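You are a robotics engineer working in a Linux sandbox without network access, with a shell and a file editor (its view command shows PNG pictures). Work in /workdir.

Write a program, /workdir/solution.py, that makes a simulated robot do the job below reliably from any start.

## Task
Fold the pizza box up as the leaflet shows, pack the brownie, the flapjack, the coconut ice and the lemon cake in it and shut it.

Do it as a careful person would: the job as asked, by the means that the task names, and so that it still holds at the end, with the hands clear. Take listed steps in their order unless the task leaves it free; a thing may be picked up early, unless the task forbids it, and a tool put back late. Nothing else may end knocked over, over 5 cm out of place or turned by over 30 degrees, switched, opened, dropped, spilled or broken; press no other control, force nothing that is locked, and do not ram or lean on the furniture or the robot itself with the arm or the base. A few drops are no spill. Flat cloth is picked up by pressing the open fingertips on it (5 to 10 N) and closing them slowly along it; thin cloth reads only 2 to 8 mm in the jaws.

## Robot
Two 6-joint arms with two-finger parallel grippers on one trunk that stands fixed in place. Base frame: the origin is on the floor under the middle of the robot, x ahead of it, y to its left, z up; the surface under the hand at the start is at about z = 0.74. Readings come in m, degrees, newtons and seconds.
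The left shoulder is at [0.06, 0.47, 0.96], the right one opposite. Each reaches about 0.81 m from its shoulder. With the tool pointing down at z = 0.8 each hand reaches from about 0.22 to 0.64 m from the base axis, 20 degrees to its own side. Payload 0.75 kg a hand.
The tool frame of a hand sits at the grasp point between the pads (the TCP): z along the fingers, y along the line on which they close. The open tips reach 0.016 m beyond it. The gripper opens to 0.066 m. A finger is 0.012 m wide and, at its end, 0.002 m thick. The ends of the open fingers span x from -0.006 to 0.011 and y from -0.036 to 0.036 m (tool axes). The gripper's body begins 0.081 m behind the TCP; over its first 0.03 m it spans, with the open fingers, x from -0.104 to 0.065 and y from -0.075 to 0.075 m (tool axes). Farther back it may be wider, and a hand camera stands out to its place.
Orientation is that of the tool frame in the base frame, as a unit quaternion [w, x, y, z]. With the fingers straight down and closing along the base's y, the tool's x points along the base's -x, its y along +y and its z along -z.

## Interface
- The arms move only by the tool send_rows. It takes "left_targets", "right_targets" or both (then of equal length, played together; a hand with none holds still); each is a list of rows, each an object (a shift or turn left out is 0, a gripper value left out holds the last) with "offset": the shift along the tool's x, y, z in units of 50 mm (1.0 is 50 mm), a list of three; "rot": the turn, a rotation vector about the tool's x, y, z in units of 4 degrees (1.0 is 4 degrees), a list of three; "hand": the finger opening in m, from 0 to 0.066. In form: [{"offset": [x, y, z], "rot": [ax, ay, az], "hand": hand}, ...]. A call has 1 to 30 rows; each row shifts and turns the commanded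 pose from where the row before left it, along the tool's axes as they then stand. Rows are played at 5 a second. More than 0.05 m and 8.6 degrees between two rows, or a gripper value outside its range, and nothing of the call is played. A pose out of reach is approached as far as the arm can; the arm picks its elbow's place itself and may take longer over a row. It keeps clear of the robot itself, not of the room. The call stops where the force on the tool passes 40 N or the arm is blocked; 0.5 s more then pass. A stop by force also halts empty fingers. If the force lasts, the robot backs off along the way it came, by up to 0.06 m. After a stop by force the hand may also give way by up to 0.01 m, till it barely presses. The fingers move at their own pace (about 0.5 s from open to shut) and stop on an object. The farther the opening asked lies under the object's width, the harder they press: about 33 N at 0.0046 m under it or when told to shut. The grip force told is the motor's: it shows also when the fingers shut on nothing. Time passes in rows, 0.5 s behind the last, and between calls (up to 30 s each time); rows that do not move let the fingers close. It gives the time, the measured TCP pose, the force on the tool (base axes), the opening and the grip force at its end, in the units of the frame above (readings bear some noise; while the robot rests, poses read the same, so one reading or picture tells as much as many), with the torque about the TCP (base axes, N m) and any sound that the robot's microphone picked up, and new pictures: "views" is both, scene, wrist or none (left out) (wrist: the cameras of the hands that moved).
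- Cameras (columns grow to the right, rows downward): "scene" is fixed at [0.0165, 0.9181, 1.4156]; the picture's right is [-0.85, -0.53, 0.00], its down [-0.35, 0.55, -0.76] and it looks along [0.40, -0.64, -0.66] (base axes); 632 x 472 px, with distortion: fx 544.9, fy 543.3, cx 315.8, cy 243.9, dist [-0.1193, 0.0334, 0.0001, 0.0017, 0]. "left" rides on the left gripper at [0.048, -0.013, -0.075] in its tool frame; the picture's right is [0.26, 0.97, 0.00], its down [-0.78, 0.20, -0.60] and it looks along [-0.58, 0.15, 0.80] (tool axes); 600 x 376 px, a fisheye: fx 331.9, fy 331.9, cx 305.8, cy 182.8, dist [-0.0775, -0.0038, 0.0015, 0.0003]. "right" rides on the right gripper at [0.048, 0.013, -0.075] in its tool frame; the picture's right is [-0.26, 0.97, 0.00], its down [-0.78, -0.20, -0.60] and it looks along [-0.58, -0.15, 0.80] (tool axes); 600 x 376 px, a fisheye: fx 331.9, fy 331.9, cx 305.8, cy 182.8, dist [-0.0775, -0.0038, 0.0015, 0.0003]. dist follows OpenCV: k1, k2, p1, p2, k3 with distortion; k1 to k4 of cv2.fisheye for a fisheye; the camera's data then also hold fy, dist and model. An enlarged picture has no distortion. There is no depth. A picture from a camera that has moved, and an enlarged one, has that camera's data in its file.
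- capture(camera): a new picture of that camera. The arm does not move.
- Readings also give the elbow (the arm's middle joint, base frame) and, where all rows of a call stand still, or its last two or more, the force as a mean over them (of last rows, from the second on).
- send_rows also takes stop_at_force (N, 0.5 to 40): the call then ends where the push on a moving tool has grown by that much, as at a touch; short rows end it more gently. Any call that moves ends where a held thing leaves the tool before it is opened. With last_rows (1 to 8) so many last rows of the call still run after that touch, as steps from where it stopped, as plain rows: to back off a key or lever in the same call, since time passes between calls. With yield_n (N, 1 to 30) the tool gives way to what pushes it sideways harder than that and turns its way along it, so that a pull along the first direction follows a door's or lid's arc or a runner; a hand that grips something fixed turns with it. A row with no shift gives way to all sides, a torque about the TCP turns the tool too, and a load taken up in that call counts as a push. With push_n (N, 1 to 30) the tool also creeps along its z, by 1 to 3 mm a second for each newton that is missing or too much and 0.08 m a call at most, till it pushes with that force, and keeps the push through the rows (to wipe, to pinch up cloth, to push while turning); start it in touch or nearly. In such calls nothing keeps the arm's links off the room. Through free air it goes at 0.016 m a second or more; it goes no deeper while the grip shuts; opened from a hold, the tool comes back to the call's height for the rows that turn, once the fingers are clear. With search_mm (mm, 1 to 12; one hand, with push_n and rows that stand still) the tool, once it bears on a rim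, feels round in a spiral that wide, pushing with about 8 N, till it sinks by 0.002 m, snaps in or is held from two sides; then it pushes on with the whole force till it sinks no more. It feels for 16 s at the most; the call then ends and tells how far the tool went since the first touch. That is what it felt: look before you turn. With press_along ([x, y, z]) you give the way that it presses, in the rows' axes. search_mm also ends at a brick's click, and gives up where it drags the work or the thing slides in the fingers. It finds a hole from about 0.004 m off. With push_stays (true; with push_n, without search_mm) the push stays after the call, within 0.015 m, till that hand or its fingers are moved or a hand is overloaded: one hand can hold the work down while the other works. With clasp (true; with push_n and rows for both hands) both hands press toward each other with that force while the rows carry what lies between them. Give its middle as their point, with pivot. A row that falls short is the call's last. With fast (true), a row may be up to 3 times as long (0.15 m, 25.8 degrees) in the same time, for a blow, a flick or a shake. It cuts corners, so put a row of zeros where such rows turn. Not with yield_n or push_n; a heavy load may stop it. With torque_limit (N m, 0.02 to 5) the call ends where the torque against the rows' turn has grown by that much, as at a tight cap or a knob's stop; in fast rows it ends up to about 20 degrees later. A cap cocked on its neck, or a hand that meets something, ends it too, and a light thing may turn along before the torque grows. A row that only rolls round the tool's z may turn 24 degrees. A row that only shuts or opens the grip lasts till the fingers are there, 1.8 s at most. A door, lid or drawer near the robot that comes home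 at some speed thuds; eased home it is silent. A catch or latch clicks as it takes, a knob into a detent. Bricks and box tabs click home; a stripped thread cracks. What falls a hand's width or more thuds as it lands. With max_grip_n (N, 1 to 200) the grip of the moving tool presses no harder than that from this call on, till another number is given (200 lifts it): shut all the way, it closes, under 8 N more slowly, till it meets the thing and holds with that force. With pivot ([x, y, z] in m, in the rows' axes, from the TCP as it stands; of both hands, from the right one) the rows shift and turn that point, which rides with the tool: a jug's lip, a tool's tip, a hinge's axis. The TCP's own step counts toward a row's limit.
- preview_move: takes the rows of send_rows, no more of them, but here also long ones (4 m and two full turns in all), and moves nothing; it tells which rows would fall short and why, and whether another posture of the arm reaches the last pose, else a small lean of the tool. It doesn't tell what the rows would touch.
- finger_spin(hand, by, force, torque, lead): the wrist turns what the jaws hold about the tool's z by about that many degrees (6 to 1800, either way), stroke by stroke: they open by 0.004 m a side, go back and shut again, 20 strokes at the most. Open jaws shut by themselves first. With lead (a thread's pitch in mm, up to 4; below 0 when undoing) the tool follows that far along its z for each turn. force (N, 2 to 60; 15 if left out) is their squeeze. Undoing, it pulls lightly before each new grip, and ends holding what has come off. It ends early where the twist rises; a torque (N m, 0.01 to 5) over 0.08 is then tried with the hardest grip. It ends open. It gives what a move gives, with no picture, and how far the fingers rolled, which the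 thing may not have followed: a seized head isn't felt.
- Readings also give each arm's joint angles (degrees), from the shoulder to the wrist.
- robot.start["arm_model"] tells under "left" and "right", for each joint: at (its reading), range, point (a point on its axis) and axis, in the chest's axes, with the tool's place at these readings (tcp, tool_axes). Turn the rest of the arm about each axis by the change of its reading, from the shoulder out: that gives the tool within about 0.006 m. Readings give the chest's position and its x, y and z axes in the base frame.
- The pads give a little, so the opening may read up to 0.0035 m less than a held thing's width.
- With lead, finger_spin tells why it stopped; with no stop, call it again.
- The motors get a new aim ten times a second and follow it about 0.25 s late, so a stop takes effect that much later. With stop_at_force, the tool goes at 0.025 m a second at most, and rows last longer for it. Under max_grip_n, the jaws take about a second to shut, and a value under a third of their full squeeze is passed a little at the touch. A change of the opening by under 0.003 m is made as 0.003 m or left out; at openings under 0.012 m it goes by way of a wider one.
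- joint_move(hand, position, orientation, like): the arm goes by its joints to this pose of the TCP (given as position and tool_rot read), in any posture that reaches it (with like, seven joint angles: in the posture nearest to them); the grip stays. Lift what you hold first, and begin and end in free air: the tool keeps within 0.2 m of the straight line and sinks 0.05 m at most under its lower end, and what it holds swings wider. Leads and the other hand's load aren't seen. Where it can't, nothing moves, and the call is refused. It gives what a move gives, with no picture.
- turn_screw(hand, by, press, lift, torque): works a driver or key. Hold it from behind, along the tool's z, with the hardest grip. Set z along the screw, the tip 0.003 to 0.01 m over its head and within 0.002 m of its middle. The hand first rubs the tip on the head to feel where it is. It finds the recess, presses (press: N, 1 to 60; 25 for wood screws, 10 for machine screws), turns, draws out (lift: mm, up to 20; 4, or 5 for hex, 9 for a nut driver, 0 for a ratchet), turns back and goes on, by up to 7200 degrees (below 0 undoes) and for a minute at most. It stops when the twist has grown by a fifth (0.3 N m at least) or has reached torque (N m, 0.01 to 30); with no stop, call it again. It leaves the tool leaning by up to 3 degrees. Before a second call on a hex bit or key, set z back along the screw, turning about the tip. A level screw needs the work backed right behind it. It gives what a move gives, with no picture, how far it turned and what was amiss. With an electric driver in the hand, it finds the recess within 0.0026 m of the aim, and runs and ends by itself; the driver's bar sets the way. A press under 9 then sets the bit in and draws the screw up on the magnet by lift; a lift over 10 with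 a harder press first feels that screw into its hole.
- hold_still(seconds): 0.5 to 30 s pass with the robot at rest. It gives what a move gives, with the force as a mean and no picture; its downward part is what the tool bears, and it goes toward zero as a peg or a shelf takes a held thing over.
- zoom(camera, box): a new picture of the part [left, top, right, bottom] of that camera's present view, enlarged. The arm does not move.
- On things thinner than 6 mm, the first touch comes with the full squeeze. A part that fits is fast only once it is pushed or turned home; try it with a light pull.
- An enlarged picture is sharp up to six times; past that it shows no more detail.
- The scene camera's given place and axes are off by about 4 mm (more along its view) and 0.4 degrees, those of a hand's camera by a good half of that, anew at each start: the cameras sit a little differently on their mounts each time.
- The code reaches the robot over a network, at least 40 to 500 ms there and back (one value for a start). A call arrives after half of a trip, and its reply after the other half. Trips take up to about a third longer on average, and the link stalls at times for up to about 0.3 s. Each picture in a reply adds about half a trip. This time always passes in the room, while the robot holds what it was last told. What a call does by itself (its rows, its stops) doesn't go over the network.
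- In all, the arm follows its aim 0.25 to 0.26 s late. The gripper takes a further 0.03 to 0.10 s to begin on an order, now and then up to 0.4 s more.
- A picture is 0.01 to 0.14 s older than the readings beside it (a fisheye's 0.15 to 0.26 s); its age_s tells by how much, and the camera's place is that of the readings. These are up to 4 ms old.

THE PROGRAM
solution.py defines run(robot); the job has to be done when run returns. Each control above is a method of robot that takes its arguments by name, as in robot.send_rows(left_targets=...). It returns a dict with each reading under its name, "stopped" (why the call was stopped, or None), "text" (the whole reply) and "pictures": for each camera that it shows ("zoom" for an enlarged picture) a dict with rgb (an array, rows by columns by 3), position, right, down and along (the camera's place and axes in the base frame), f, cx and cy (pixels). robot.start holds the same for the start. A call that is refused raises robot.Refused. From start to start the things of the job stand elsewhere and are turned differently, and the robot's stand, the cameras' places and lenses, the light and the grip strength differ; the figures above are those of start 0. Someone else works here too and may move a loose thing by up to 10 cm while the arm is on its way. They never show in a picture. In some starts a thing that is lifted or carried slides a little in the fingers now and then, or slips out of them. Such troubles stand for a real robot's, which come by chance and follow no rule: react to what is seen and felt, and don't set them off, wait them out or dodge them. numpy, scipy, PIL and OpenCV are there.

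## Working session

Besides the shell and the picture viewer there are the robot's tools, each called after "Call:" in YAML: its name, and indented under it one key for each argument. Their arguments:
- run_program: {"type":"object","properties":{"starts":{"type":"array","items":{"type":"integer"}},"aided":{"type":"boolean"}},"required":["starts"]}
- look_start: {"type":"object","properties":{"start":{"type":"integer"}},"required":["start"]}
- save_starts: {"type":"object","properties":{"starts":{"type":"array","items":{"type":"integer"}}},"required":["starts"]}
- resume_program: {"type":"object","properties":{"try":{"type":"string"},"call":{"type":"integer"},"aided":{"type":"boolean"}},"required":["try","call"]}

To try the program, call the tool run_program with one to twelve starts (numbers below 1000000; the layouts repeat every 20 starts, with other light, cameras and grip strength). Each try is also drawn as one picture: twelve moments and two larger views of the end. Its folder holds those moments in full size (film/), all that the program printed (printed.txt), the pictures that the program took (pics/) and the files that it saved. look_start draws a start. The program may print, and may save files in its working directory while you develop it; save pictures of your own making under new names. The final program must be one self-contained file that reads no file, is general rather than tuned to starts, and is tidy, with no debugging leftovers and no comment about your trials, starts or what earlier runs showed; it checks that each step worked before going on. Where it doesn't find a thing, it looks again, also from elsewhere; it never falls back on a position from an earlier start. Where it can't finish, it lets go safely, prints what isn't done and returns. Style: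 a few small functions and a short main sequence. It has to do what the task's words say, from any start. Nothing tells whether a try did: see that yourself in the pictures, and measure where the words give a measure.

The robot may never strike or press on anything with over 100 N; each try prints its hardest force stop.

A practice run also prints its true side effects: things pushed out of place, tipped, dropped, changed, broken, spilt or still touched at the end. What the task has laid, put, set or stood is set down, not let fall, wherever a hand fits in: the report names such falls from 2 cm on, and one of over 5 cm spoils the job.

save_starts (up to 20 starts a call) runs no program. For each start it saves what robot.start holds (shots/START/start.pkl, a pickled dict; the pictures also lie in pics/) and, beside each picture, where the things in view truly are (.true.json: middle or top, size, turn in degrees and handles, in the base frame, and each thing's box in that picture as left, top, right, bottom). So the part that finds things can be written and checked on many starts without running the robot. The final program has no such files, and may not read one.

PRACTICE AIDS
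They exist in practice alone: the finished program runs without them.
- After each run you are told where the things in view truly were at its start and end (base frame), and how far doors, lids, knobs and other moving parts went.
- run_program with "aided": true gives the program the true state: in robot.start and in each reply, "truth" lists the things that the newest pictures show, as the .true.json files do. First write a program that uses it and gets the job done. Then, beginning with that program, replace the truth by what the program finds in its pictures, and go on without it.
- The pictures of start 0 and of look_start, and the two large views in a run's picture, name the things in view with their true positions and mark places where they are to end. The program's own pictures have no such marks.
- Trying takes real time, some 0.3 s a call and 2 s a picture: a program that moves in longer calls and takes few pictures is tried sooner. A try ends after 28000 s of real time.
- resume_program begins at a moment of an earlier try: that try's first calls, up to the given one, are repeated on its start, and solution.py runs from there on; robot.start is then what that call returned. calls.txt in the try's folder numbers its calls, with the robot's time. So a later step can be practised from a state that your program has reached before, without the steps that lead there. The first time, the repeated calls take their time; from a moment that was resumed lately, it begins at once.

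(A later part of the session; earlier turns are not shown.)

Call:
run_program:
  starts: [0,2,3,7,8,12,16,19]
  aided: true

```text
start 0: the program ran to its end; ended at 528 s after 354 calls; force stops 2, the hardest at 41 N; side effects: pz box front is still touched; picture: runs/059_start0/film.png
truly, at the start (base frame, m): pizza box middle [0.404, 0.283, 0.741], turned -12.0 degrees; brownie middle [0.478, -0.174, 0.759], turned -91.0 degrees; pizza box inside top [0.404, 0.285, 0.743], turned -12.0 degrees; flapjack middle [0.479, -0.088, 0.759], turned -89.0 degrees; coconut ice middle [0.378, -0.174, 0.759], turned -87.0 degrees; lemon cake middle [0.379, -0.088, 0.759], turned -90.0 degrees; square cake slab middle [0.428, -0.131, 0.744], turned -90.0 degrees; pizza box inner wall middle [0.368, 0.112, 0.741], turned to 0.0 degrees (shut 90.0, open 0.0); pizza box front wall middle [0.38, 0.168, 0.741], turned to -0.0 degrees (shut 90.0, open 0.0); pizza box wall top middle [0.374, 0.14, 0.741], turned to -0.0 degrees (shut 90.0, open 0.0); pizza box left front ear middle [0.27, 0.191, 0.741], turned to -0.0 degrees (shut 90.0, open 0.0); pizza box left side middle [0.294, 0.306, 0.741], turned to 0.0 degrees (shut 90.0, open 0.0); pizza box right front ear middle [0.49, 0.146, 0.741], turned to -0.0 degrees (shut 90.0, open 0.0); pizza box right side middle [0.514, 0.261, 0.741], turned to 0.0 degrees (shut 90.0, open 0.0); pizza box back wall middle [0.428, 0.398, 0.741], turned to -0.0 degrees (shut 90.0, open 0.0); pizza box left back ear middle [0.318, 0.42, 0.741], turned to 0.0 degrees (shut 90.0, open 0.0)
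truly, at the end (base frame, m): pizza box middle [0.302, 0.212, 0.804], turned -44.0 degrees; brownie middle [0.478, -0.175, 0.759], turned -91.0 degrees; pizza box inside top [0.304, 0.213, 0.806], turned -44.0 degrees; flapjack middle [0.479, -0.089, 0.759], turned -89.0 degrees; coconut ice middle [0.378, -0.174, 0.759], turned -87.0 degrees; lemon cake middle [0.379, -0.088, 0.759], turned -90.0 degrees; pizza box left back ear middle [0.326, 0.326, 0.829], turned to 78.2 degrees (shut 90.0, open 0.0); pizza box left side middle [0.242, 0.277, 0.843], turned to 76.2 degrees (shut 90.0, open 0.0); pizza box left lid wing middle [0.387, 0.45, 0.782], turned to 0.3 degrees (shut 90.0, open 0.0); pizza box back wall middle [0.381, 0.297, 0.784], turned to -0.9 degrees (shut 90.0, open 0.0); pizza box left front ear middle [0.163, 0.192, 0.862], turned to -0.4 degrees (shut 90.0, open 0.0); pizza box lid middle [0.457, 0.377, 0.768], turned to 3.1 degrees (shut 90.0, open 0.0); pizza box right back ear middle [0.451, 0.233, 0.795], turned to -0.8 degrees (shut 90.0, open 0.0); pizza box right side middle [0.372, 0.149, 0.815], turned to 78.4 degrees (shut 90.0, open 0.0); pizza box front wall middle [0.223, 0.128, 0.825], turned to 1.2 degrees (shut 90.0, open 0.0); feeding bottle middle [0.49, -0.63, 0.793], turned -90.0 degrees
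truly, parts that move: pizza box inner wall turns from 90 (shut) to 0 (open) degrees: 0 at the start, -0.1 to 1.1 on the way, 1.1 at the end; pizza box front wall turns from 90 (shut) to 0 (open) degrees: -0 at the start, -0 to 2 on the way, 1.2 at the end; pizza box wall top turns from 90 (shut) to 0 (open) degrees: -0 at the start, -0.2 to 1.4 on the way, 1.4 at the end; pizza box left front ear turns from 90 (shut) to 0 (open) degrees: -0 at the start, -3.4 to 1.4 on the way, -0.4 at the end; pizza box left side turns from 90 (shut) to 0 (open) degrees: 0 at the start, 0 to 136.2 on the way, 76.2 at the end; pizza box right front ear turns from 90 (shut) to 0 (open) degrees: -0 at the start, -4.7 to -0 on the way, -0.7 at the end; pizza box right side turns from 90 (shut) to 0 (open) degrees: 0 at the start, 0 to 138.8 on the way, 78.4 at the end; pizza box back wall turns from 90 (shut) to 0 (open) degrees: -0 at the start, -8.9 to 0.3 on the way, -0.9 at the end

start 2: the program ran to its end; ended at 757 s after 426 calls; force stops 1, the hardest at 43 N; side effects: none; picture: runs/059_start2/film.png
truly, at the start (base frame, m): pizza box middle [0.401, 0.159, 0.742], turned -8.0 degrees; brownie middle [0.351, -0.092, 0.759], turned 58.0 degrees; pizza box inside top [0.401, 0.161, 0.743], turned -8.0 degrees; flapjack middle [0.306, -0.165, 0.759], turned 60.0 degrees; coconut ice middle [0.436, -0.144, 0.759], turned 62.0 degrees; lemon cake middle [0.391, -0.218, 0.759], turned 59.0 degrees; square cake slab middle [0.371, -0.155, 0.744], turned 59.0 degrees; pizza box inner wall middle [0.378, -0.014, 0.742], turned to 0.0 degrees (shut 90.0, open 0.0); pizza box left front ear middle [0.274, 0.058, 0.742], turned to 0.0 degrees (shut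 90.0, open 0.0); pizza box wall top middle [0.382, 0.015, 0.742], turned to -0.0 degrees (shut 90.0, open 0.0); pizza box left side middle [0.29, 0.174, 0.742], turned to -0.0 degrees (shut 90.0, open 0.0); pizza box front wall middle [0.386, 0.043, 0.742], turned to -0.0 degrees (shut 90.0, open 0.0); pizza box right front ear middle [0.497, 0.028, 0.742], turned to 0.0 degrees (shut 90.0, open 0.0); pizza box left back ear middle [0.306, 0.29, 0.742], turned to 0.0 degrees (shut 90.0, open 0.0); pizza box back wall middle [0.417, 0.276, 0.742], turned to 0.0 degrees (shut 90.0, open 0.0); pizza box right side middle [0.512, 0.145, 0.742], turned to 0.0 degrees (shut 90.0, open 0.0)
truly, at the end (base frame, m): pizza box middle [0.376, 0.18, 0.742], turned -4.0 degrees; brownie middle [0.351, -0.093, 0.759], turned 58.0 degrees; pizza box inside top [0.376, 0.182, 0.743], turned -4.0 degrees; flapjack middle [0.306, -0.166, 0.759], turned 60.0 degrees; coconut ice middle [0.436, -0.145, 0.759], turned 62.0 degrees; lemon cake middle [0.391, -0.218, 0.759], turned 59.0 degrees; pizza box left lid wing middle [0.291, 0.42, 0.742], turned to 0.3 degrees (shut 90.0, open 0.0); pizza box left back ear middle [0.318, 0.268, 0.772], turned to 100.5 degrees (shut 90.0, open 0.0); pizza box lid middle [0.393, 0.409, 0.741], turned to 0.0 degrees (shut 90.0, open 0.0); pizza box lid flap middle [0.401, 0.516, 0.742], turned to 0.2 degrees (shut 90.0, open 0.0); pizza box back wall middle [0.385, 0.297, 0.742], turned to -0.0 degrees (shut 90.0, open 0.0); pizza box left side middle [0.285, 0.187, 0.767], turned to 78.7 degrees (shut 90.0, open 0.0); square cake slab middle [0.371, -0.155, 0.744], turned 59.0 degrees; pizza box right back ear middle [0.472, 0.29, 0.767], turned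 to 4.4 degrees (shut 90.0, open 0.0); pizza box right lid wing middle [0.495, 0.405, 0.742], turned to 0.3 degrees (shut 90.0, open 0.0); feeding bottle middle [0.44, -0.68, 0.793], turned -90.0 degrees
truly, parts that move: pizza box inner wall turns from 90 (shut) to 0 (open) degrees: 0 at the start, 0 to 1.3 on the way, 1.2 at the end; pizza box left front ear turns from 90 (shut) to 0 (open) degrees: 0 at the start, -13.1 to 0.7 on the way, 0.1 at the end; pizza box wall top turns from 90 (shut) to 0 (open) degrees: -0 at the start, -0 to 1.3 on the way, 1.1 at the end; pizza box left side turns from 90 (shut) to 0 (open) degrees: -0 at the start, -0 to 141.4 on the way, 78.7 at the end; pizza box front wall turns from 90 (shut) to 0 (open) degrees: -0 at the start, -0 to 1.9 on the way, 0.7 at the end; pizza box right front ear turns from 90 (shut) to 0 (open) degrees: 0 at the start, -10.5 to 0.3 on the way, -1.2 at the end; pizza box left back ear turns from 90 (shut) to 0 (open) degrees: 0 at the start, -13.1 to 172 on the way, 100.5 at the end; pizza box back wall turns from 90 (shut) to 0 (open) degrees: 0 at the start, -9.1 to 0.3 on the way, -0 at the end

start 3: the program ran to its end; ended at 477 s after 283 calls; force stops 2, the hardest at 40 N; side effects: pz box right side is still touched; picture: runs/059_start3/film.png
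truly, at the start (base frame, m): pizza box middle [0.483, 0.297, 0.741], turned 21.0 degrees; brownie middle [0.426, -0.058, 0.759], turned 72.0 degrees; pizza box inside top [0.482, 0.298, 0.743], turned 21.0 degrees; flapjack middle [0.399, -0.14, 0.759], turned 73.0 degrees; coconut ice middle [0.521, -0.089, 0.759], turned 76.0 degrees; lemon cake middle [0.495, -0.171, 0.759], turned 72.0 degrees; square cake slab middle [0.46, -0.115, 0.744], turned 72.0 degrees; pizza box left front ear middle [0.419, 0.148, 0.741], turned to -0.0 degrees (shut 90.0, open 0.0); pizza box left side middle [0.378, 0.258, 0.741], turned to 0.0 degrees (shut 90.0, open 0.0); pizza box front wall middle [0.524, 0.187, 0.741], turned to -0.0 degrees (shut 90.0, open 0.0); pizza box wall top middle [0.534, 0.16, 0.741], turned to -0.0 degrees (shut 90.0, open 0.0); pizza box inner wall middle [0.544, 0.133, 0.741], turned to 0.0 degrees (shut 90.0, open 0.0); pizza box left back ear middle [0.337, 0.367, 0.741], turned to 0.0 degrees (shut 90.0, open 0.0); pizza box back wall middle [0.442, 0.407, 0.741], turned to -0.0 degrees (shut 90.0, open 0.0); pizza box right front ear middle [0.629, 0.226, 0.741], turned to -0.0 degrees (shut 90.0, open 0.0)
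truly, at the end (base frame, m): pizza box middle [0.267, 0.308, 0.753], turned -143.0 degrees; brownie middle [0.413, -0.074, 0.759], turned 78.0 degrees; pizza box inside top [0.267, 0.307, 0.755], turned -143.0 degrees; flapjack middle [0.395, -0.158, 0.759], turned 79.0 degrees; coconut ice middle [0.51, -0.094, 0.759], turned 82.0 degrees; lemon cake middle [0.493, -0.178, 0.759], turned 79.0 degrees; pizza box left side middle [0.327, 0.361, 0.802], turned to 81.3 degrees (shut 90.0, open 0.0); pizza box left front ear middle [0.264, 0.457, 0.779], turned to -3.0 degrees (shut 90.0, open 0.0); pizza box left back ear middle [0.372, 0.261, 0.822], turned to 41.5 degrees (shut 90.0, open 0.0); pizza box front wall middle [0.202, 0.403, 0.73], turned to 0.9 degrees (shut 90.0, open 0.0); pizza box wall top middle [0.186, 0.427, 0.725], turned to -0.3 degrees (shut 90.0, open 0.0); pizza box back wall middle [0.332, 0.213, 0.775], turned to -3.3 degrees (shut 90.0, open 0.0); pizza box right side middle [0.19, 0.256, 0.752], turned to 82.1 degrees (shut 90.0, open 0.0); pizza box inner wall middle [0.171, 0.45, 0.719], turned to -0.5 degrees (shut 90.0, open 0.0); pizza box right back ear middle [0.253, 0.161, 0.775], turned to -0.9 degrees (shut 90.0, open 0.0); pizza box left lid wing middle [0.476, 0.179, 0.817], turned to -0.1 degrees (shut 90.0, open 0.0)
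truly, parts that move: pizza box left front ear turns from 90 (shut) to 0 (open) degrees: -0 at the start, -5.6 to 0.3 on the way, -3 at the end; pizza box left side turns from 90 (shut) to 0 (open) degrees: 0 at the start, 0 to 137.3 on the way, 81.3 at the end; pizza box front wall turns from 90 (shut) to 0 (open) degrees: -0 at the start, -0 to 2.1 on the way, 0.9 at the end; pizza box wall top turns from 90 (shut) to 0 (open) degrees: -0 at the start, -0.3 to 0.4 on the way, -0.3 at the end; pizza box inner wall turns from 90 (shut) to 0 (open) degrees: 0 at the start, -0.5 to 0 on the way, -0.5 at the end; pizza box left back ear turns from 90 (shut) to 0 (open) degrees: 0 at the start, -5.6 to 86.9 on the way, 41.5 at the end; pizza box back wall turns from 90 (shut) to 0 (open) degrees: -0 at the start, -9.5 to 0.3 on the way, -3.3 at the end; pizza box right front ear turns from 90 (shut) to 0 (open) degrees: -0 at the start, -9.7 to 0.1 on the way, -0.8 at the end

start 7: the program ran to its end; ended at 221 s after 202 calls; force stops 0; side effects: none; picture: runs/059_start7/film.png
truly, at the start (base frame, m): pizza box middle [0.322, 0.216, 0.741], turned 16.0 degrees; brownie middle [0.452, -0.176, 0.759], turned 170.0 degrees; pizza box inside top [0.321, 0.218, 0.743], turned 16.0 degrees; flapjack middle [0.537, -0.19, 0.759], turned 172.0 degrees; coconut ice middle [0.468, -0.078, 0.759], turned 174.0 degrees; lemon cake middle [0.553, -0.092, 0.759], turned 171.0 degrees; pizza box front wall middle [0.354, 0.104, 0.741], turned to -0.0 degrees (shut 90.0, open 0.0); pizza box left side middle [0.214, 0.185, 0.741], turned to 0.0 degrees (shut 90.0, open 0.0); pizza box wall top middle [0.362, 0.076, 0.741], turned to -0.0 degrees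 (shut 90.0, open 0.0); pizza box left front ear middle [0.247, 0.072, 0.741], turned to -0.0 degrees (shut 90.0, open 0.0); pizza box inner wall middle [0.37, 0.049, 0.741], turned to 0.0 degrees (shut 90.0, open 0.0); pizza box right side middle [0.429, 0.248, 0.741], turned to 0.0 degrees (shut 90.0, open 0.0); pizza box right front ear middle [0.462, 0.135, 0.741], turned to -0.0 degrees (shut 90.0, open 0.0); pizza box back wall middle [0.289, 0.329, 0.741], turned to -0.0 degrees (shut 90.0, open 0.0); pizza box left back ear middle [0.181, 0.297, 0.741], turned to 0.0 degrees (shut 90.0, open 0.0); pizza box right back ear middle [0.397, 0.36, 0.741], turned to 0.0 degrees (shut 90.0, open 0.0)
truly, at the end (base frame, m): pizza box middle [0.322, 0.216, 0.741], turned 16.0 degrees; brownie middle [0.452, -0.176, 0.759], turned 170.0 degrees; pizza box inside top [0.321, 0.218, 0.743], turned 16.0 degrees; flapjack middle [0.537, -0.19, 0.759], turned 172.0 degrees; coconut ice middle [0.468, -0.078, 0.759], turned 174.0 degrees; lemon cake middle [0.553, -0.092, 0.759], turned 171.0 degrees; pizza box lid middle [0.258, 0.437, 0.741], turned to 0.0 degrees (shut 90.0, open 0.0); pizza box back wall middle [0.289, 0.329, 0.741], turned to -0.0 degrees (shut 90.0, open 0.0); pizza box right lid wing middle [0.355, 0.468, 0.741], turned to 0.0 degrees (shut 90.0, open 0.0); pizza box left lid wing middle [0.159, 0.411, 0.741], turned to 0.0 degrees (shut 90.0, open 0.0); pizza box right back ear middle [0.397, 0.36, 0.741], turned to 0.0 degrees (shut 90.0, open 0.0); pizza box lid flap middle [0.228, 0.54, 0.741], turned to 0.0 degrees (shut 90.0, open 0.0); pizza box left back ear middle [0.181, 0.297, 0.741], turned to 0.0 degrees (shut 90.0, open 0.0); pizza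 box right side middle [0.429, 0.248, 0.741], turned to 0.0 degrees (shut 90.0, open 0.0); feeding bottle middle [0.44, -0.68, 0.793], turned -90.0 degrees; pizza box left side middle [0.214, 0.185, 0.741], turned to 0.0 degrees (shut 90.0, open 0.0)
truly, parts that move: pizza box front wall turns from 90 (shut) to 0 (open) degrees: -0 at the start, -0 to -0 on the way, -0 at the end; pizza box left side turns from 90 (shut) to 0 (open) degrees: 0 at the start, 0 to 0 on the way, 0 at the end; pizza box wall top turns from 90 (shut) to 0 (open) degrees: -0 at the start, -0 to -0 on the way, -0 at the end; pizza box left front ear turns from 90 (shut) to 0 (open) degrees: -0 at the start, -0 to -0 on the way, -0 at the end; pizza box inner wall turns from 90 (shut) to 0 (open) degrees: 0 at the start, 0 to 0 on the way, 0 at the end; pizza box right side turns from 90 (shut) to 0 (open) degrees: 0 at the start, 0 to 0 on the way, 0 at the end; pizza box right front ear turns from 90 (shut) to 0 (open) degrees: -0 at the start, -0 to -0 on the way, -0 at the end; pizza box back wall turns from 90 (shut) to 0 (open) degrees: -0 at the start, -0 to -0 on the way, -0 at the end

start 8: the program ran to its end; ended at 529 s after 352 calls; force stops 3, the hardest at 42 N; side effects: none; picture: runs/059_start8/film.png
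truly, at the start (base frame, m): pizza box middle [0.421, 0.142, 0.741], turned 13.0 degrees; brownie middle [0.452, -0.242, 0.759], turned 157.0 degrees; pizza box inside top [0.421, 0.144, 0.743], turned 13.0 degrees; flapjack middle [0.531, -0.275, 0.759], turned 158.0 degrees; coconut ice middle [0.49, -0.15, 0.759], turned 161.0 degrees; lemon cake middle [0.57, -0.183, 0.759], turned 157.0 degrees; square cake slab middle [0.511, -0.212, 0.744], turned 157.0 degrees; pizza box left side middle [0.312, 0.116, 0.741], turned to 0.0 degrees (shut 90.0, open 0.0); pizza box left back ear middle [0.286, 0.23, 0.741], turned to 0.0 degrees (shut 90.0, open 0.0); pizza box inner wall middle [0.461, -0.028, 0.741], turned to 0.0 degrees (shut 90.0, open 0.0); pizza box left front ear middle [0.339, 0.002, 0.741], turned to -0.0 degrees (shut 90.0, open 0.0); pizza box back wall middle [0.395, 0.256, 0.741], turned to -0.0 degrees (shut 90.0, open 0.0); pizza box wall top middle [0.454, 0.0, 0.741], turned to -0.0 degrees (shut 90.0, open 0.0); pizza box front wall middle [0.448, 0.028, 0.741], turned to -0.0 degrees (shut 90.0, open 0.0); pizza box right side middle [0.531, 0.167, 0.741], turned to 0.0 degrees (shut 90.0, open 0.0); pizza box left lid wing middle [0.269, 0.345, 0.741], turned to 0.0 degrees (shut 90.0, open 0.0)
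truly, at the end (base frame, m): pizza box middle [0.342, 0.26, 0.742], turned -24.0 degrees; brownie middle [0.452, -0.242, 0.759], turned 157.0 degrees; pizza box inside top [0.342, 0.262, 0.743], turned -24.0 degrees; flapjack middle [0.531, -0.275, 0.759], turned 158.0 degrees; coconut ice middle [0.49, -0.15, 0.759], turned 161.0 degrees; lemon cake middle [0.57, -0.183, 0.759], turned 158.0 degrees; pizza box left back ear middle [0.317, 0.375, 0.777], turned to 77.2 degrees (shut 90.0, open 0.0); pizza box left side middle [0.254, 0.3, 0.766], turned to 67.6 degrees (shut 90.0, open 0.0); pizza box back wall middle [0.39, 0.367, 0.742], turned to -1.1 degrees (shut 90.0, open 0.0); pizza box left lid wing middle [0.345, 0.514, 0.742], turned to 0.2 degrees (shut 90.0, open 0.0); pizza box lid middle [0.437, 0.469, 0.742], turned to 0.8 degrees (shut 90.0, open 0.0); pizza box right back ear middle [0.475, 0.327, 0.767], turned to -8.5 degrees (shut 90.0, open 0.0); pizza box left front ear middle [0.206, 0.193, 0.765], turned to 0.9 degrees (shut 90.0, open 0.0); pizza box right side middle [0.423, 0.223, 0.767], turned to 84.3 degrees (shut 90.0, open 0.0); pizza box right lid wing middle [0.531, 0.43, 0.742], turned to 0.3 degrees (shut 90.0, open 0.0); pizza box lid flap middle [0.481, 0.567, 0.742], turned to 1.2 degrees (shut 90.0, open 0.0)
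truly, parts that move: pizza box left side turns from 90 (shut) to 0 (open) degrees: 0 at the start, 0 to 140.8 on the way, 67.6 at the end; pizza box left back ear turns from 90 (shut) to 0 (open) degrees: 0 at the start, -13.1 to 136.1 on the way, 77.2 at the end; pizza box inner wall turns from 90 (shut) to 0 (open) degrees: 0 at the start, -0.1 to 1.1 on the way, 1.1 at the end; pizza box left front ear turns from 90 (shut) to 0 (open) degrees: -0 at the start, -13.1 to 1.9 on the way, 0.9 at the end; pizza box back wall turns from 90 (shut) to 0 (open) degrees: -0 at the start, -9.2 to 0.5 on the way, -1.1 at the end; pizza box wall top turns from 90 (shut) to 0 (open) degrees: -0 at the start, -0.2 to 1.1 on the way, 1.1 at the end; pizza box front wall turns from 90 (shut) to 0 (open) degrees: -0 at the start, -0 to 2.2 on the way, 1 at the end; pizza box right side turns from 90 (shut) to 0 (open) degrees: 0 at the start, 0 to 144.7 on the way, 84.3 at the end

start 12: the program ran to its end; ended at 488 s after 289 calls; force stops 2, the hardest at 46 N; side effects: pz box inner is still touched; pz box left back ear is still touched; picture: runs/059_start12/film.png
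truly, at the start (base frame, m): pizza box middle [0.294, 0.282, 0.741], turned 30.0 degrees; brownie middle [0.269, -0.095, 0.759], turned 129.0 degrees; pizza box inside top [0.293, 0.284, 0.743], turned 30.0 degrees; flapjack middle [0.324, -0.161, 0.759], turned 131.0 degrees; coconut ice middle [0.346, -0.031, 0.759], turned 133.0 degrees; lemon cake middle [0.401, -0.097, 0.759], turned 130.0 degrees; square cake slab middle [0.335, -0.096, 0.744], turned 130.0 degrees; pizza box right front ear middle [0.45, 0.237, 0.741], turned to -0.0 degrees (shut 90.0, open 0.0); pizza box front wall middle [0.353, 0.181, 0.741], turned to -0.0 degrees (shut 90.0, open 0.0); pizza box right side middle [0.391, 0.338, 0.741], turned to -0.0 degrees (shut 90.0, open 0.0); pizza box wall top middle [0.367, 0.156, 0.741], turned to -0.0 degrees (shut 90.0, open 0.0); pizza box inner wall middle [0.382, 0.131, 0.741], turned to -0.0 degrees (shut 90.0, open 0.0); pizza box left front ear middle [0.256, 0.124, 0.741], turned to -0.0 degrees (shut 90.0, open 0.0); pizza box left side middle [0.197, 0.226, 0.741], turned to 0.0 degrees (shut 90.0, open 0.0); pizza box right back ear middle [0.332, 0.439, 0.741], turned to 0.0 degrees (shut 90.0, open 0.0); pizza box back wall middle [0.235, 0.383, 0.741], turned to -0.0 degrees (shut 90.0, open 0.0)
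truly, at the end (base frame, m): pizza box middle [0.294, 0.32, 0.886], turned 0.0 degrees; brownie middle [0.242, -0.132, 0.759], turned 144.0 degrees; pizza box inside top [0.295, 0.32, 0.888], turned 0.0 degrees; flapjack middle [0.312, -0.182, 0.759], turned 146.0 degrees; coconut ice middle [0.3, -0.07, 0.759], turned 159.0 degrees; lemon cake middle [0.369, -0.1, 0.759], turned 146.0 degrees; pizza box left back ear middle [0.267, 0.38, 1.001], turned to 72.6 degrees (shut 90.0, open 0.0); pizza box back wall middle [0.326, 0.419, 0.939], turned to -7.6 degrees (shut 90.0, open 0.0); pizza box left lid wing middle [0.263, 0.525, 1.032], turned to 0.1 degrees (shut 90.0, open 0.0); pizza box lid middle [0.35, 0.521, 0.978], turned to -2.7 degrees (shut 90.0, open 0.0); pizza box left side middle [0.214, 0.309, 0.953], turned to 49.6 degrees (shut 90.0, open 0.0); pizza box right back ear middle [0.415, 0.402, 0.913], turned to -0.0 degrees (shut 90.0, open 0.0); pizza box right lid wing middle [0.438, 0.524, 0.927], turned to 0.7 degrees (shut 90.0, open 0.0); pizza box right side middle [0.382, 0.305, 0.858], turned to 82.6 degrees (shut 90.0, open 0.0); pizza box lid flap middle [0.372, 0.62, 1.015], turned to 0.4 degrees (shut 90.0, open 0.0); pizza box left front ear middle [0.18, 0.211, 0.897], turned to 1.2 degrees (shut 90.0, open 0.0)
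truly, parts that move: pizza box right front ear turns from 90 (shut) to 0 (open) degrees: -0 at the start, -11.5 to 0.2 on the way, 0 at the end; pizza box front wall turns from 90 (shut) to 0 (open) degrees: -0 at the start, -1.2 to 2.2 on the way, 1.8 at the end; pizza box right side turns from 90 (shut) to 0 (open) degrees: -0 at the start, -0 to 140.2 on the way, 82.6 at the end; pizza box wall top turns from 90 (shut) to 0 (open) degrees: -0 at the start, -0.1 to 3.6 on the way, 0.9 at the end; pizza box inner wall turns from 90 (shut) to 0 (open) degrees: -0 at the start, -0.3 to -0 on the way, -0.3 at the end; pizza box left front ear turns from 90 (shut) to 0 (open) degrees: -0 at the start, -2.4 to 4.8 on the way, 1.2 at the end; pizza box left side turns from 90 (shut) to 0 (open) degrees: 0 at the start, 0 to 135.3 on the way, 49.6 at the end; pizza box right back ear turns from 90 (shut) to 0 (open) degrees: 0 at the start, -11.5 to 0.3 on the way, -0 at the end

start 16: the program ran to its end; ended at 424 s after 297 calls; force stops 2, the hardest at 42 N; side effects: none; picture: runs/059_start16/film.png
truly, at the start (base frame, m): pizza box middle [0.255, 0.065, 0.741], turned -6.0 degrees; brownie middle [0.355, -0.319, 0.759], turned -131.0 degrees; pizza box inside top [0.255, 0.067, 0.743], turned -6.0 degrees; flapjack middle [0.411, -0.254, 0.759], turned -130.0 degrees; coconut ice middle [0.279, -0.254, 0.759], turned -127.0 degrees; lemon cake middle [0.336, -0.188, 0.759], turned -131.0 degrees; pizza box right side middle [0.366, 0.053, 0.741], turned to 0.0 degrees (shut 90.0, open 0.0); pizza box right front ear middle [0.354, -0.063, 0.741], turned to -0.0 degrees (shut 90.0, open 0.0); pizza box front wall middle [0.242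, -0.051, 0.741], turned to -0.0 degrees (shut 90.0, open 0.0); pizza box right back ear middle [0.379, 0.169, 0.741], turned to 0.0 degrees (shut 90.0, open 0.0); pizza box wall top middle [0.239, -0.08, 0.741], turned to -0.0 degrees (shut 90.0, open 0.0); pizza box inner wall middle [0.236, -0.108, 0.741], turned to 0.0 degrees (shut 90.0, open 0.0); pizza box back wall middle [0.267, 0.182, 0.741], turned to -0.0 degrees (shut 90.0, open 0.0); pizza box left side middle [0.143, 0.078, 0.741], turned to -0.0 degrees (shut 90.0, open 0.0); square cake slab middle [0.345, -0.254, 0.744], turned -131.0 degrees; pizza box left back ear middle [0.156, 0.194, 0.741], turned to 0.0 degrees (shut 90.0, open 0.0)
truly, at the end (base frame, m): pizza box middle [0.217, 0.047, 0.741], turned 11.0 degrees; brownie middle [0.358, -0.322, 0.759], turned -133.0 degrees; pizza box inside top [0.217, 0.049, 0.743], turned 11.0 degrees; flapjack middle [0.415, -0.259, 0.759], turned -131.0 degrees; coconut ice middle [0.284, -0.255, 0.759], turned -129.0 degrees; lemon cake middle [0.341, -0.192, 0.759], turned -132.0 degrees; square cake slab middle [0.35, -0.257, 0.744], turned -133.0 degrees; pizza box right lid wing middle [0.272, 0.296, 0.742], turned to 0.0 degrees (shut 90.0, open 0.0); pizza box lid middle [0.172, 0.272, 0.742], turned to -0.0 degrees (shut 90.0, open 0.0); pizza box right back ear middle [0.299, 0.183, 0.757], turned to 0.0 degrees (shut 90.0, open 0.0); pizza box inner wall middle [0.252, -0.124, 0.742], turned to -0.1 degrees (shut 90.0, open 0.0); pizza box wall top middle [0.246, -0.096, 0.742], turned to -0.1 degrees (shut 90.0, open 0.0); pizza box back wall middle [0.194, 0.162, 0.742], turned to 0.0 degrees (shut 90.0, open 0.0); leaflet middle [0.597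, 0.265, 0.873], turned -83.0 degrees; feeding bottle middle [0.44, -0.73, 0.793], turned -90.0 degrees; pizza box front wall middle [0.24, -0.068, 0.742], turned to 0.4 degrees (shut 90.0, open 0.0)
truly, parts that move: pizza box right side turns from 90 (shut) to 0 (open) degrees: 0 at the start, 0 to 71.5 on the way, 37.9 at the end; pizza box right front ear turns from 90 (shut) to 0 (open) degrees: -0 at the start, -0 to -0 on the way, -0 at the end; pizza box front wall turns from 90 (shut) to 0 (open) degrees: -0 at the start, -0 to 0.5 on the way, 0.4 at the end; pizza box right back ear turns from 90 (shut) to 0 (open) degrees: 0 at the start, 0 to 0.1 on the way, 0 at the end; pizza box wall top turns from 90 (shut) to 0 (open) degrees: -0 at the start, -0.1 to -0 on the way, -0.1 at the end; pizza box inner wall turns from 90 (shut) to 0 (open) degrees: 0 at the start, -0.1 to 0 on the way, -0.1 at the end; pizza box back wall turns from 90 (shut) to 0 (open) degrees: -0 at the start, -0 to 0.2 on the way, 0 at the end; pizza box left side turns from 90 (shut) to 0 (open) degrees: -0 at the start, -0.2 to 0.1 on the way, -0 at the end

start 19: the program ran to its end; ended at 259 s after 157 calls; force stops 0; side effects: none; picture: runs/059_start19/film.png
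truly, at the start (base frame, m): pizza box middle [0.308, 0.185, 0.741], turned 0.0 degrees; brownie middle [0.427, -0.08, 0.759], turned 60.0 degrees; pizza box inside top [0.308, 0.187, 0.743], turned 0.0 degrees; flapjack middle [0.385, -0.155, 0.759], turned 62.0 degrees; coconut ice middle [0.514, -0.129, 0.759], turned 64.0 degrees; lemon cake middle [0.472, -0.204, 0.759], turned 61.0 degrees; pizza box front wall middle [0.308, 0.068, 0.741], turned to -0.0 degrees (shut 90.0, open 0.0); pizza box wall top middle [0.308, 0.039, 0.741], turned to -0.0 degrees (shut 90.0, open 0.0); pizza box right front ear middle [0.42, 0.068, 0.741], turned to -0.0 degrees (shut 90.0, open 0.0); pizza box inner wall middle [0.308, 0.01, 0.741], turned to 0.0 degrees (shut 90.0, open 0.0); pizza box right side middle [0.42, 0.185, 0.741], turned to 0.0 degrees (shut 90.0, open 0.0); pizza box left front ear middle [0.196, 0.067, 0.741], turned to -0.0 degrees (shut 90.0, open 0.0); pizza box left side middle [0.196, 0.185, 0.741], turned to 0.0 degrees (shut 90.0, open 0.0); pizza box back wall middle [0.308, 0.302, 0.741], turned to -0.0 degrees (shut 90.0, open 0.0); pizza box right back ear middle [0.42, 0.302, 0.741], turned to 0.0 degrees (shut 90.0, open 0.0); pizza box left back ear middle [0.196, 0.302, 0.741], turned to 0.0 degrees (shut 90.0, open 0.0)
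truly, at the end (base frame, m): pizza box middle [0.296, 0.174, 0.741], turned 7.0 degrees; brownie middle [0.427, -0.08, 0.759], turned 60.0 degrees; pizza box inside top [0.296, 0.175, 0.743], turned 7.0 degrees; flapjack middle [0.385, -0.155, 0.759], turned 62.0 degrees; coconut ice middle [0.514, -0.129, 0.759], turned 64.0 degrees; lemon cake middle [0.472, -0.204, 0.759], turned 61.0 degrees; pizza box lid middle [0.267, 0.401, 0.742], turned to -0.1 degrees (shut 90.0, open 0.0); pizza box right lid wing middle [0.368, 0.417, 0.742], turned to 0.0 degrees (shut 90.0, open 0.0); pizza box lid flap middle [0.254, 0.508, 0.742], turned to 0.0 degrees (shut 90.0, open 0.0); pizza box right back ear middle [0.375, 0.3, 0.767], turned to -14.7 degrees (shut 90.0, open 0.0); pizza box left lid wing middle [0.165, 0.392, 0.742], turned to -0.0 degrees (shut 90.0, open 0.0); pizza box back wall middle [0.281, 0.29, 0.742], turned to 0.1 degrees (shut 90.0, open 0.0); pizza box left back ear middle [0.17, 0.275, 0.742], turned to 0.0 degrees (shut 90.0, open 0.0); feeding bottle middle [0.44, -0.68, 0.793], turned -90.0 degrees; pizza box right side middle [0.382, 0.184, 0.767], turned to 88.3 degrees (shut 90.0, open 0.0); square cake slab middle [0.45, -0.142, 0.744], turned 61.0 degrees
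truly, parts that move: pizza box front wall turns from 90 (shut) to 0 (open) degrees: -0 at the start, -0 to 0.1 on the way, 0.1 at the end; pizza box wall top turns from 90 (shut) to 0 (open) degrees: -0 at the start, -0 to -0 on the way, -0 at the end; pizza box right front ear turns from 90 (shut) to 0 (open) degrees: -0 at the start, -33.4 to -0 on the way, -14.8 at the end; pizza box inner wall turns from 90 (shut) to 0 (open) degrees: 0 at the start, 0 to 0 on the way, -0 at the end; pizza box right side turns from 90 (shut) to 0 (open) degrees: 0 at the start, 0 to 148 on the way, 88.3 at the end; pizza box left front ear turns from 90 (shut) to 0 (open) degrees: -0 at the start, -0 to 0.1 on the way, 0.1 at the end; pizza box left side turns from 90 (shut) to 0 (open) degrees: 0 at the start, 0 to 0 on the way, 0 at the end; pizza box back wall turns from 90 (shut) to 0 (open) degrees: -0 at the start, -0 to 0.2 on the way, 0.1 at the end
```

```bash
cd /workdir; ./sum.sh; grep -h "cal " runs/059*/log.txt | cut -c1-200
```

```text
#0
 survey: [1.  1.3 0.5] @64
 sides: | [404,283,-12] r19 FS=3 r42 FS=17 r86 FS=36 r147 STOPslip [366,274,-3] FS=80 | > [393,172,0] STOP40 r2 r20 NS=4 r42 NS=18(-4) r85 NS=35 r145 NS=77 > [374,172,-1] r139 @306
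 all_ears: STOP41 UNSEEN332(1,172) [354,191,-47] B=-8(+8) lid=-3 NS=70(+10) nb=130(-130) UNSEEN335(7,275) [300,144,-2] NS=64(+16) nb=73(-73) UNSEEN338(1,169) [360,193,-42] nb=134(-134) UNSEEN341(1,240) [280,273,-33] NS=48(+31) UNSEEN344(2,173) [302,212,-44] lid=3 NS=76(+4) nb=78(-78) UNSEEN347(2,195) UNSEEN350(1,172) UNSEEN353(6,305) TROUBLE Trouble('the box is not to be seen clearly')
#2
 survey: [ 9.1 -6.1 -0.1] @64
 sides: | [401,159,-8] e10,-6,0 room-5,-2 r19 e9,-7,-1 NS=5 e10,-7,0 room0,-15 r59 e9,-8,-1 NS=28 room5,-18 r152 e5,-8,0 NS=82 | e11,-8,-1 > [369,206,-8] e9,-6,-1 r19 e8,-7,-1 FS=3 e9,-6,-1 r41 e9,-7,0 FS=18 e9,-7,-1 > [366,209,-7] e10,-7,-1 r85 e8,-7,-1 FS=36 > e9,-7,-1 STOPslip r121 e8,-7,0 FS=70 > [383,193,-8] e9,-6,0 r139 e9,-7,-1 FS=83 @291
 all_ears: e9,-6,0 STOP43 UNSEEN317(0,190) [370,217,-52] NS=69(+12) nb=132(-132) UNSEEN320(4,308) [293,167,0] B=-3 NS=63(+18) nb=75(-75) UNSEEN323(0,186) [370,216,-51] nb=132(-132) [351,299,-33] e8,-7,0 nb=76(-76) e10,-6,0 > UNSEEN339(19,118) [380,170,-7] NS=82(-19) e8,-5,-1 e8,-6,-1 UNSEEN370(64,97) nb=97 fb=3(+92) e3,-7,-1 fb=3(+77) UNSEEN376(35,76) UNSEEN379(93,54) UNSEEN382(40,78) e9,-7,0 nb=97(+12) fb=3(+51) e9,-6,0 UNSEEN413(86,76) fb=4(+90) e10,-7,-1 nb=100(-14) fb=4(+68) UNSEEN419(99,39) e9,-5,-1 fb=4(+45) e9,-6,-1 TROUBLE Trouble('the ears are not folded in')
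#3
 survey: [ 1.6  3.  -0. ] @64
 sides: | [483,297,21] r25 FS=5 r60 STOPslip FS=26 r133 STOPslip FS=83 | STOP40 r2 r39 STOP40 [498,285,20] NS=12 r65 NS=31 r144 NS=84(+10) nf=-4(+4) nb=-4(+4) @225
 all_ears: > MOVED brownie [0.426, -0.058, 0.759] [0.413, -0.072, 0.759] 78.0 0 MOVED flapjack [0.399, -0.14, 0.759] [0.395, -0.156, 0.759] 79.0 0 [383,188,-23] STOPslip UNSEEN261(2,151) [314,288,-113] B=-4(+4) lid=-3 nb=85(-85) UNSEEN264(2,277) [267,308,-143] nb=42(-42) UNSEEN267(1,145) UNSEEN270(0,336) UNSEEN273(2,143) UNSEEN276(0,233) UNSEEN279(1,145) UNSEEN282(0,318) TROUBLE Trouble('the box is not to be seen clearly')
#7
 survey: [ 6.8 -1.8  0.1] @64
 sides: | [322,216,16] e6,0,0 room-15,-21 GUARD71 r0 GUARD73 e7,-1,0 room-15,-21 GUARD82 r0 GUARD84 e6,0,0 room-15,-21 GUARD93 r0 GUARD95 e7,0,0 room-15,-21 GUARD104 r0 GUARD106 e6,0,0 room-15,-21 GUARD115 r0 GUARD117 e6,0,0 room-15,-21 GUARD126 r0 GUARD128 e6,0,0 room-15,-20 GUARD137 r0 GUARD139 e6,0,0 room-15,-21 GUARD148 r0 GUARD150 e6,0,0 room-15,-20 GUARD159 r0 GUARD161 e7,0,0 room-15,-21 GUARD170 r0 GUARD172 e7,0,0 room-15,-21 GUARD181 r0 GUARD183 e7,0,0 room-15,-20 GUARD192 r0 GUARD194 e7,0,0 TROUBLE Trouble('the near side panel is not folded')
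#8
 survey: [ 5.5 -1.4  0.8] @64
 sides: | [421,142,13] e5,-3,1 r19 e5,-3,1 FS=3 r41 [418,117,24] e6,-4,1 FS=16 e5,-3,0 r84 e6,-4,1 FS=34 r136 e5,-4,0 FS=76 r141 e4,-5,1 FS=86 ff=-8(+8) fb=-8(+8) | e5,-2,1 STOP42 r19 [414,99,21] e5,-2,1 NS=3 e5,-2,1 STOP40 r5 e5,-3,1 e5,-2,1 r61 e6,-3,1 NS=23 r88 e5,-2,1 NS=41 r150 e6,-2,0 NS=74 r141 UNSEEN291(70,55) NS=84(-9) e5,-1,1 @297
 all_ears: > [373,147,-9] STOP40 UNSEEN330(0,166) [356,173,-54] B=-6(+6) lid=-3 NS=70(+14) nb=131(-131) UNSEEN333(9,272) [296,122,-1] nb=75(-75) UNSEEN336(3,150) [367,171,-48] nb=136(-136) [342,260,-24] B=-1 nb=77(-77) UNSEEN342(81,28) UNSEEN348(63,49) TROUBLE Trouble('the box is not to be seen clearly')
#12
 survey: [ 3.1 -1.5  0.6] @64
 sides: | [294,282,30] STOP40 r2 r39 [288,258,40] FS=16 STOPslip STOPslip r62 FS=28 r140 STOPslip STOP46 FS=84 | > [388,241,0] r39 NS=15 r68 NS=32 r154 NS=80 @231
 all_ears: > MOVED brownie [0.269, -0.095, 0.759] [0.242, -0.128, 0.759] 144.0 0 MOVED flapjack [0.324, -0.161, 0.759] [0.312, -0.178, 0.759] 146.0 0 MOVED coconut ice [0.346, -0.031, 0.759] [0.301, -0.047, 0.759] 148.0 0 MOVED lemon cake [0.401, -0.097, 0.759] [0.37, -0.097, 0.759] 145.0 0 [325,218,-24] STOPslip UNSEEN267(5,151) [356,234,-50] lid=3 NS=63(+16) nf=5(-5) nb=150(-150) UNSEEN270(9,186) [296,191,-1] B=-7(+7) lid=-2 nf=1 nb=74(-74) UNSEEN273(0,181) [387,236,-32] B=-4(+4) nb=170(-170) UNSEEN276(2,312) [278,320,-34] B=-8(+8) NS=49(+30) nb=137(-137) UNSEEN279(1,189) [343,227,-52] T=3 B=-2 lid=3 NS=72(+7) nb=155(-155) MOVED coconut ice [0.3, -0.051, 0.759] [0.3, -0.07, 0.759] 159.0 0 UNSEEN282(0,191) [337,119,3] B=-8(+8) lid=-3 nb=44(-44) UNSEEN285(0,186) [375,224,-37] B=-4(+4) NS=60(+19) nb=171(-171) UNSEEN288(4,364) [302,356,-11] B=-8(+8) NS=50(+30) nb=99(-99) TROUBLE Trouble('the box is not to be seen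 clearly')
#16
 survey: [-3.9 -1.4 -0. ] @64
 sides: | [255,65,-6] e-5,-2,0 room20,-7 STOP42 r19 e-5,0,0 e-5,-2,0 r21 e-6,0,0 FS=3 e-5,-2,0 r42 [221,43,6] e-6,0,0 FS=16 e-5,-2,0 room-4,2 GUARD149 r45 e-6,0,0 e-5,-2,0 room-5,1 GUARD168 r42 e-5,0,0 room-5,0 GUARD187 r41 e-5,0,0 FS=23 e-5,-2,0 room-4,-1 GUARD207 r53 e-5,-2,0 room-5,-2 GUARD223 r47 e-5,-1,-1 room-5,-2 GUARD239 r52 e-5,-3,0 room-4,-3 GUARD255 r54 e-5,-3,0 FS=31 room-4,-4 GUARD271 r63 STOP40 e-5,-3,0 room-5,-5 GUARD289 r58 e-5,-2,0 FS=38 TROUBLE Trouble('the far side panel is not folded')
#19
 survey: [ 9.3 -3.3 -0.1] @64
 sides: | [308,185,0] e9,-3,0 r32 e9,-4,0 FS=10 e8,-4,-1 r65 e8,-3,-1 FS=34 STOPslip r124 UNSEEN135(25,46) FS=88(-23) ff=-15(+15) fb=-15(+15) e7,-3,0 UNSEEN141(52,14) UNSEEN144(111,35) UNSEEN147(50,17) UNSEEN150(82,25) UNSEEN153(52,14) UNSEEN156(81,16) TROUBLE Trouble('the box is not to be seen clearly')
  cal 211,226,251,135,125,122,188,153,137,276,244,169,110,261,106 1,1,1,2,1,1,2,2,2,1,1,1,1,1,1 [-0.   0.  -0.3 -0.7  0.7  1.9] [-0.3 -0.1 -0.2  1.6 -1.2 -0.2]
  cal place [1.  1.3 0.5]
  cal 157,148,182,116,135,129,95,76,199,189,180,93,179,182 1,1,1,1,2,2,1,1,1,1,1,1,1,1 [-0.6 -0.5  0.5  1.5 -1.3 -0.2] [ 0.7  0.6 -0.3 -2.6 -0.9  3.8]
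  cal place [ 3.1 -1.5  0.6]
  cal 157,136,97,69,117,113,99,87,77,206,170,157,54,110,163 1,2,2,1,1,2,3,2,1,0,1,1,1,1,1 [-0.7 -0.2 -0.3  2.8  1.6 -2.6] [ 0.5 -0.4  0.6 -1.2 -0.2 -4.9]
  cal place [-3.9 -1.4 -0. ]
  cal 208,206,238,102,118,106,172,144,95,238,238,176,210,231 2,1,1,2,1,2,1,3,2,1,1,1,1,0 [-0.6  0.  -0.4  2.7 -2.2  2. ] [-1.3 -0.4  0.6  2.1 -1.3 -6.5]
  cal place [ 9.3 -3.3 -0.1]
  cal 198,206,190,117,121,122,182,147,134,255,227,170,110,216,115 1,1,1,2,1,1,2,3,2,2,1,1,1,1,2 [-1.  -0.3 -0.   4.2 -2.8  1.3] [-2.  -1.   1.2  3.8 -1.3 -1.8]
  cal place [ 9.1 -6.1 -0.1]
  cal 166,209,220,128,161,120,152,108,54,221,284,190,114,141,134 2,1,2,1,1,2,1,3,2,1,1,1,1,0,1 [ 0.2 -0.2  0.2 -1.6 -0.5  0.5] [ 1.6  0.7 -0.9 -3.  -1.7  0.7]
  cal place [ 1.6  3.  -0. ]
  cal 150,154,145,95,122,121,111,64,73,237,243,183,110,189,195 1,1,2,1,2,1,2,2,1,1,1,2,1,2,2 [ 0.5 -0.  -0.2 -0.3 -2.3  6.1] [ 2.   1.4 -1.5 -7.2 -0.2 -2.5]
  cal place [ 6.8 -1.8  0.1]
  cal 180,215,229,125,129,138,173,137,78,228,285,190,119,224,178 3,1,2,1,2,1,1,3,1,1,0,1,1,1,1 [-2.2 -0.3  0.1  5.4 -0.5  0.8] [-0.1  0.5 -0.4 -0.1 -1.5  1.3]
  cal place [ 5.5 -1.4  0.8]
```

```bash
cd /workdir; for s in 2 8 12; do grep -A22 -e "--- fold_all_ears" runs/059_start$s/log.txt | grep -v "^  seen" | cut -c1-150 | head -${N:-16} | tail -12; echo; done; grep -A22 -e "seen 339" runs/059_start2/log.txt | cut -c1-150; grep -A34 -e "UNSEEN 339" runs/059_start2/log.txt | cut -c1-150 | tail -26
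```

```text
l#295 @411,316,130 e0,-2,1 F3,-1,-1 M-1,6 a-1,-1 g66.0/0
r#296 @381,118,110 e-3,0,-5 F-3,-5,1 M-6,-3 a-3,3 g0.0/24
r#297 @381,118,48 e-1,1,-4 F1,1,2 M-7,0 a-3,1 g0.0/24
r#298 @381,118,11 e-1,0,-5 F-2,-6,1 M-3,0 a-3,1 g0.0/24
r#299 @381,118,11 e0,3,3 F2,4,-2 M0,-1 a3,-2 g0.0/24
r#300 @381,118,11 e-1,-1,-2 F3,6,-1 M-2,4 a-1,-1 g0.0/24
r#301 @381,118,11 e-1,-1,0 F-3,-5,0 M-1,-1 a-1,-1 g0.0/24
r#302 @381,118,4 e0,-1,-1 F-4,-3,27 M21,27 a-14,-17 g0.0/24
l#303 @300,332,110 e-1,-3,3 F3,-1,-1 M1,2 a-1,-1 g1.7/0
l#304 @300,332,80 e-3,-2,3 F1,-1,1 M2,1 a-2,-3 g1.7/0
l#305 @300,332,36 e-4,-1,1 F0,0,1 M1,1 a2,0 g1.7/0
  STOP 306 stopped in row 20 (right hand): the force on the tool passed its limit at 43 N (the readin

l#301 @363,82,110 e-2,0,-1 F-2,3,0 M-4,0 a2,-2 g33.6/0
l#302 @363,82,80 e-1,-1,1 F0,-2,1 M3,0 a-1,-3 g33.6/0
l#303 @363,82,30 e-2,0,0 F-1,-1,0 M0,0 a1,-1 g33.6/0
l#304 @363,82,30 e0,2,-2 F1,0,3 M12,-9 a5,-2 g1.9/33 NS=89 [442,107,15]
l#305 @291,158,30 e1,0,-1 F2,-3,-1 M2,-1 a0,-2 g1.9/33 [373,147,-9]
l#306 @291,158,30 e1,1,0 F2,-2,-1 M3,-2 a0,-2 g21.8/0 NS=84
l#307 @291,158,80 e1,0,0 F0,1,-2 M0,-3 a1,-2 g21.8/0
l#308 @394,245,125 e0,2,0 F-3,2,-1 M2,-2 a3,-1 g65.9/0
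l#309 @394,245,125 e0,2,0 F-2,1,0 M-1,2 a4,-1 g65.9/0
  room 20 39 
l#311 @395,274,130 e1,0,2 F3,-2,-1 M-4,-1 a1,-2 g65.9/0
r#312 @368,76,110 e0,1,-1 F-1,-3,0 M-7,-2 a-2,-1 g0.0/23

l#235 @497,226,110 e-2,-1,-1 F-4,3,0 M3,-3 a5,4 g33.6/0
l#236 @497,226,80 e0,-2,0 F1,0,1 M-2,3 a2,-1 g33.6/0
l#237 @497,226,30 e-2,-2,0 F1,0,1 M3,0 a2,1 g33.6/0
l#238 @497,226,30 e-3,-1,-1 F-2,1,6 M-10,8 a5,3 g1.8/34 FS=88
  MOVED brownie [0.269, -0.095, 0.759] [0.242, -0.128, 0.759] 144.0 0
  MOVED flapjack [0.324, -0.161, 0.759] [0.312, -0.178, 0.759] 146.0 0
  MOVED coconut ice [0.346, -0.031, 0.759] [0.301, -0.047, 0.759] 148.0 0
  MOVED lemon cake [0.401, -0.097, 0.759] [0.37, -0.097, 0.759] 145.0 0
l#239 @403,179,30 e3,4,-1 F4,-2,-1 M4,4 a3,-4 g1.8/33 FS=90 [324,218,-23]
l#240 @403,179,30 e3,3,-1 F0,1,0 M0,5 a2,-3 g21.7/0 FS=84 [325,218,-24]
l#241 @403,179,80 e0,-1,-2 F0,0,-2 M0,-4 a2,-1 g21.7/0
l#242 @361,307,125 e1,-2,0 F2,-1,0 M-2,4 a1,-4 g66.1/0

r#347 @379,95,110 e-2,13,53 F-3,-5,0 M-5,-4 a51,-21 g0.0/25
r#348 @379,95,48 e3,19,54 F1,1,0 M-3,1 a54,-24 g0.0/26
r#349 @379,95,11 e6,23,53 F-3,-5,2 M-6,5 a51,-23 g0.0/25
r#350 @379,95,11 e4,10,17 F0,0,0 M-3,5 a53,-21 g0.0/26
r#351 @379,95,11 e2,2,6 F3,5,-3 M-2,2 a54,-28 g0.0/26
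r#352 @379,95,11 e1,0,4 F3,5,-2 M-6,3 a54,-26 g0.0/26
r#353 @379,95,4 e0,-2,0 F-5,-10,28 M13,28 a33,-45 g0.0/26
l#354 @295,309,110 e5,-1,3 F3,-2,-2 M4,5 a-4,-1 g2.0/0
l#355 @295,309,80 e3,-2,5 F1,0,1 M6,-1 a-3,-1 g2.0/0
l#356 @295,309,36 e-1,-2,3 F1,0,1 M4,2 a-2,1 g2.0/0 [380,171,-7]
l#357 @309,229,36 e0,2,0 F1,0,0 M-1,4 a-1,0 g32.3/0 NS=75 nb=151
l#359 @325,282,80 e-1,1,1 F0,0,-2 M0,-2 a-1,1 g60.7/0 NS=78 nb=97
l#360 @516,279,110 e0,3,-2 F-3,2,0 M4,-3 a-2,0 g1.7/0
l#361 @516,279,80 e2,3,-1 F0,-1,1 M-3,1 a-1,2 g1.7/0
l#362 @516,279,36 e2,3,0 F2,0,1 M1,1 a0,1 g1.7/0
l#363 @481,206,36 e2,4,1 F-2,3,1 M-2,-5 a-1,-4 g24.8/0 FS=110 fb=2 [379,173,-6]
l#365 @480,261,80 e-1,-1,1 F0,0,-1 M-1,-5 a-2,1 g60.7/0 FS=83 [377,174,-5]
r#366 @373,53,83 e-3,-4,-1 F2,3,0 M2,-1 a55,-28 g0.0/26 [378,176,-6]
r#367 @280,-410,210 e0,11,6 F2,1,0 M0,-2 a55,-29 g66.0/0
l#368 @402,264,125 e1,0,0 F3,-1,0 M9,1 a-3,0 g65.7/0
l#369 @402,264,125 e0,-1,1 F3,-2,0 M-8,-5 a-2,1 g65.7/0
  UNSEEN 370 [378,176,-6] e10,-12,-2 n64,97 T=1 I=1 NS=78(+5) nb=97 FS=83 ff=-1 fb=3(+92)
l#371 @290,234,240 e-1,-1,2 F3,-3,1 M-5,-2 a-1,1 g65.7/0
l#372 @290,234,240 e-1,-1,2 F2,-2,0 M-7,-4 a0,3 g65.7/0
  seen 373 [378,176,-6] e3,-7,-1 n199,29 T=1 I=1 NS=78 nb=97 FS=83(-5) ff=-1 fb=3(+77)
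l#374 @393,268,125 e1,-3,2 F-1,1,0 M1,2 a-3,-3 g65.7/0
```

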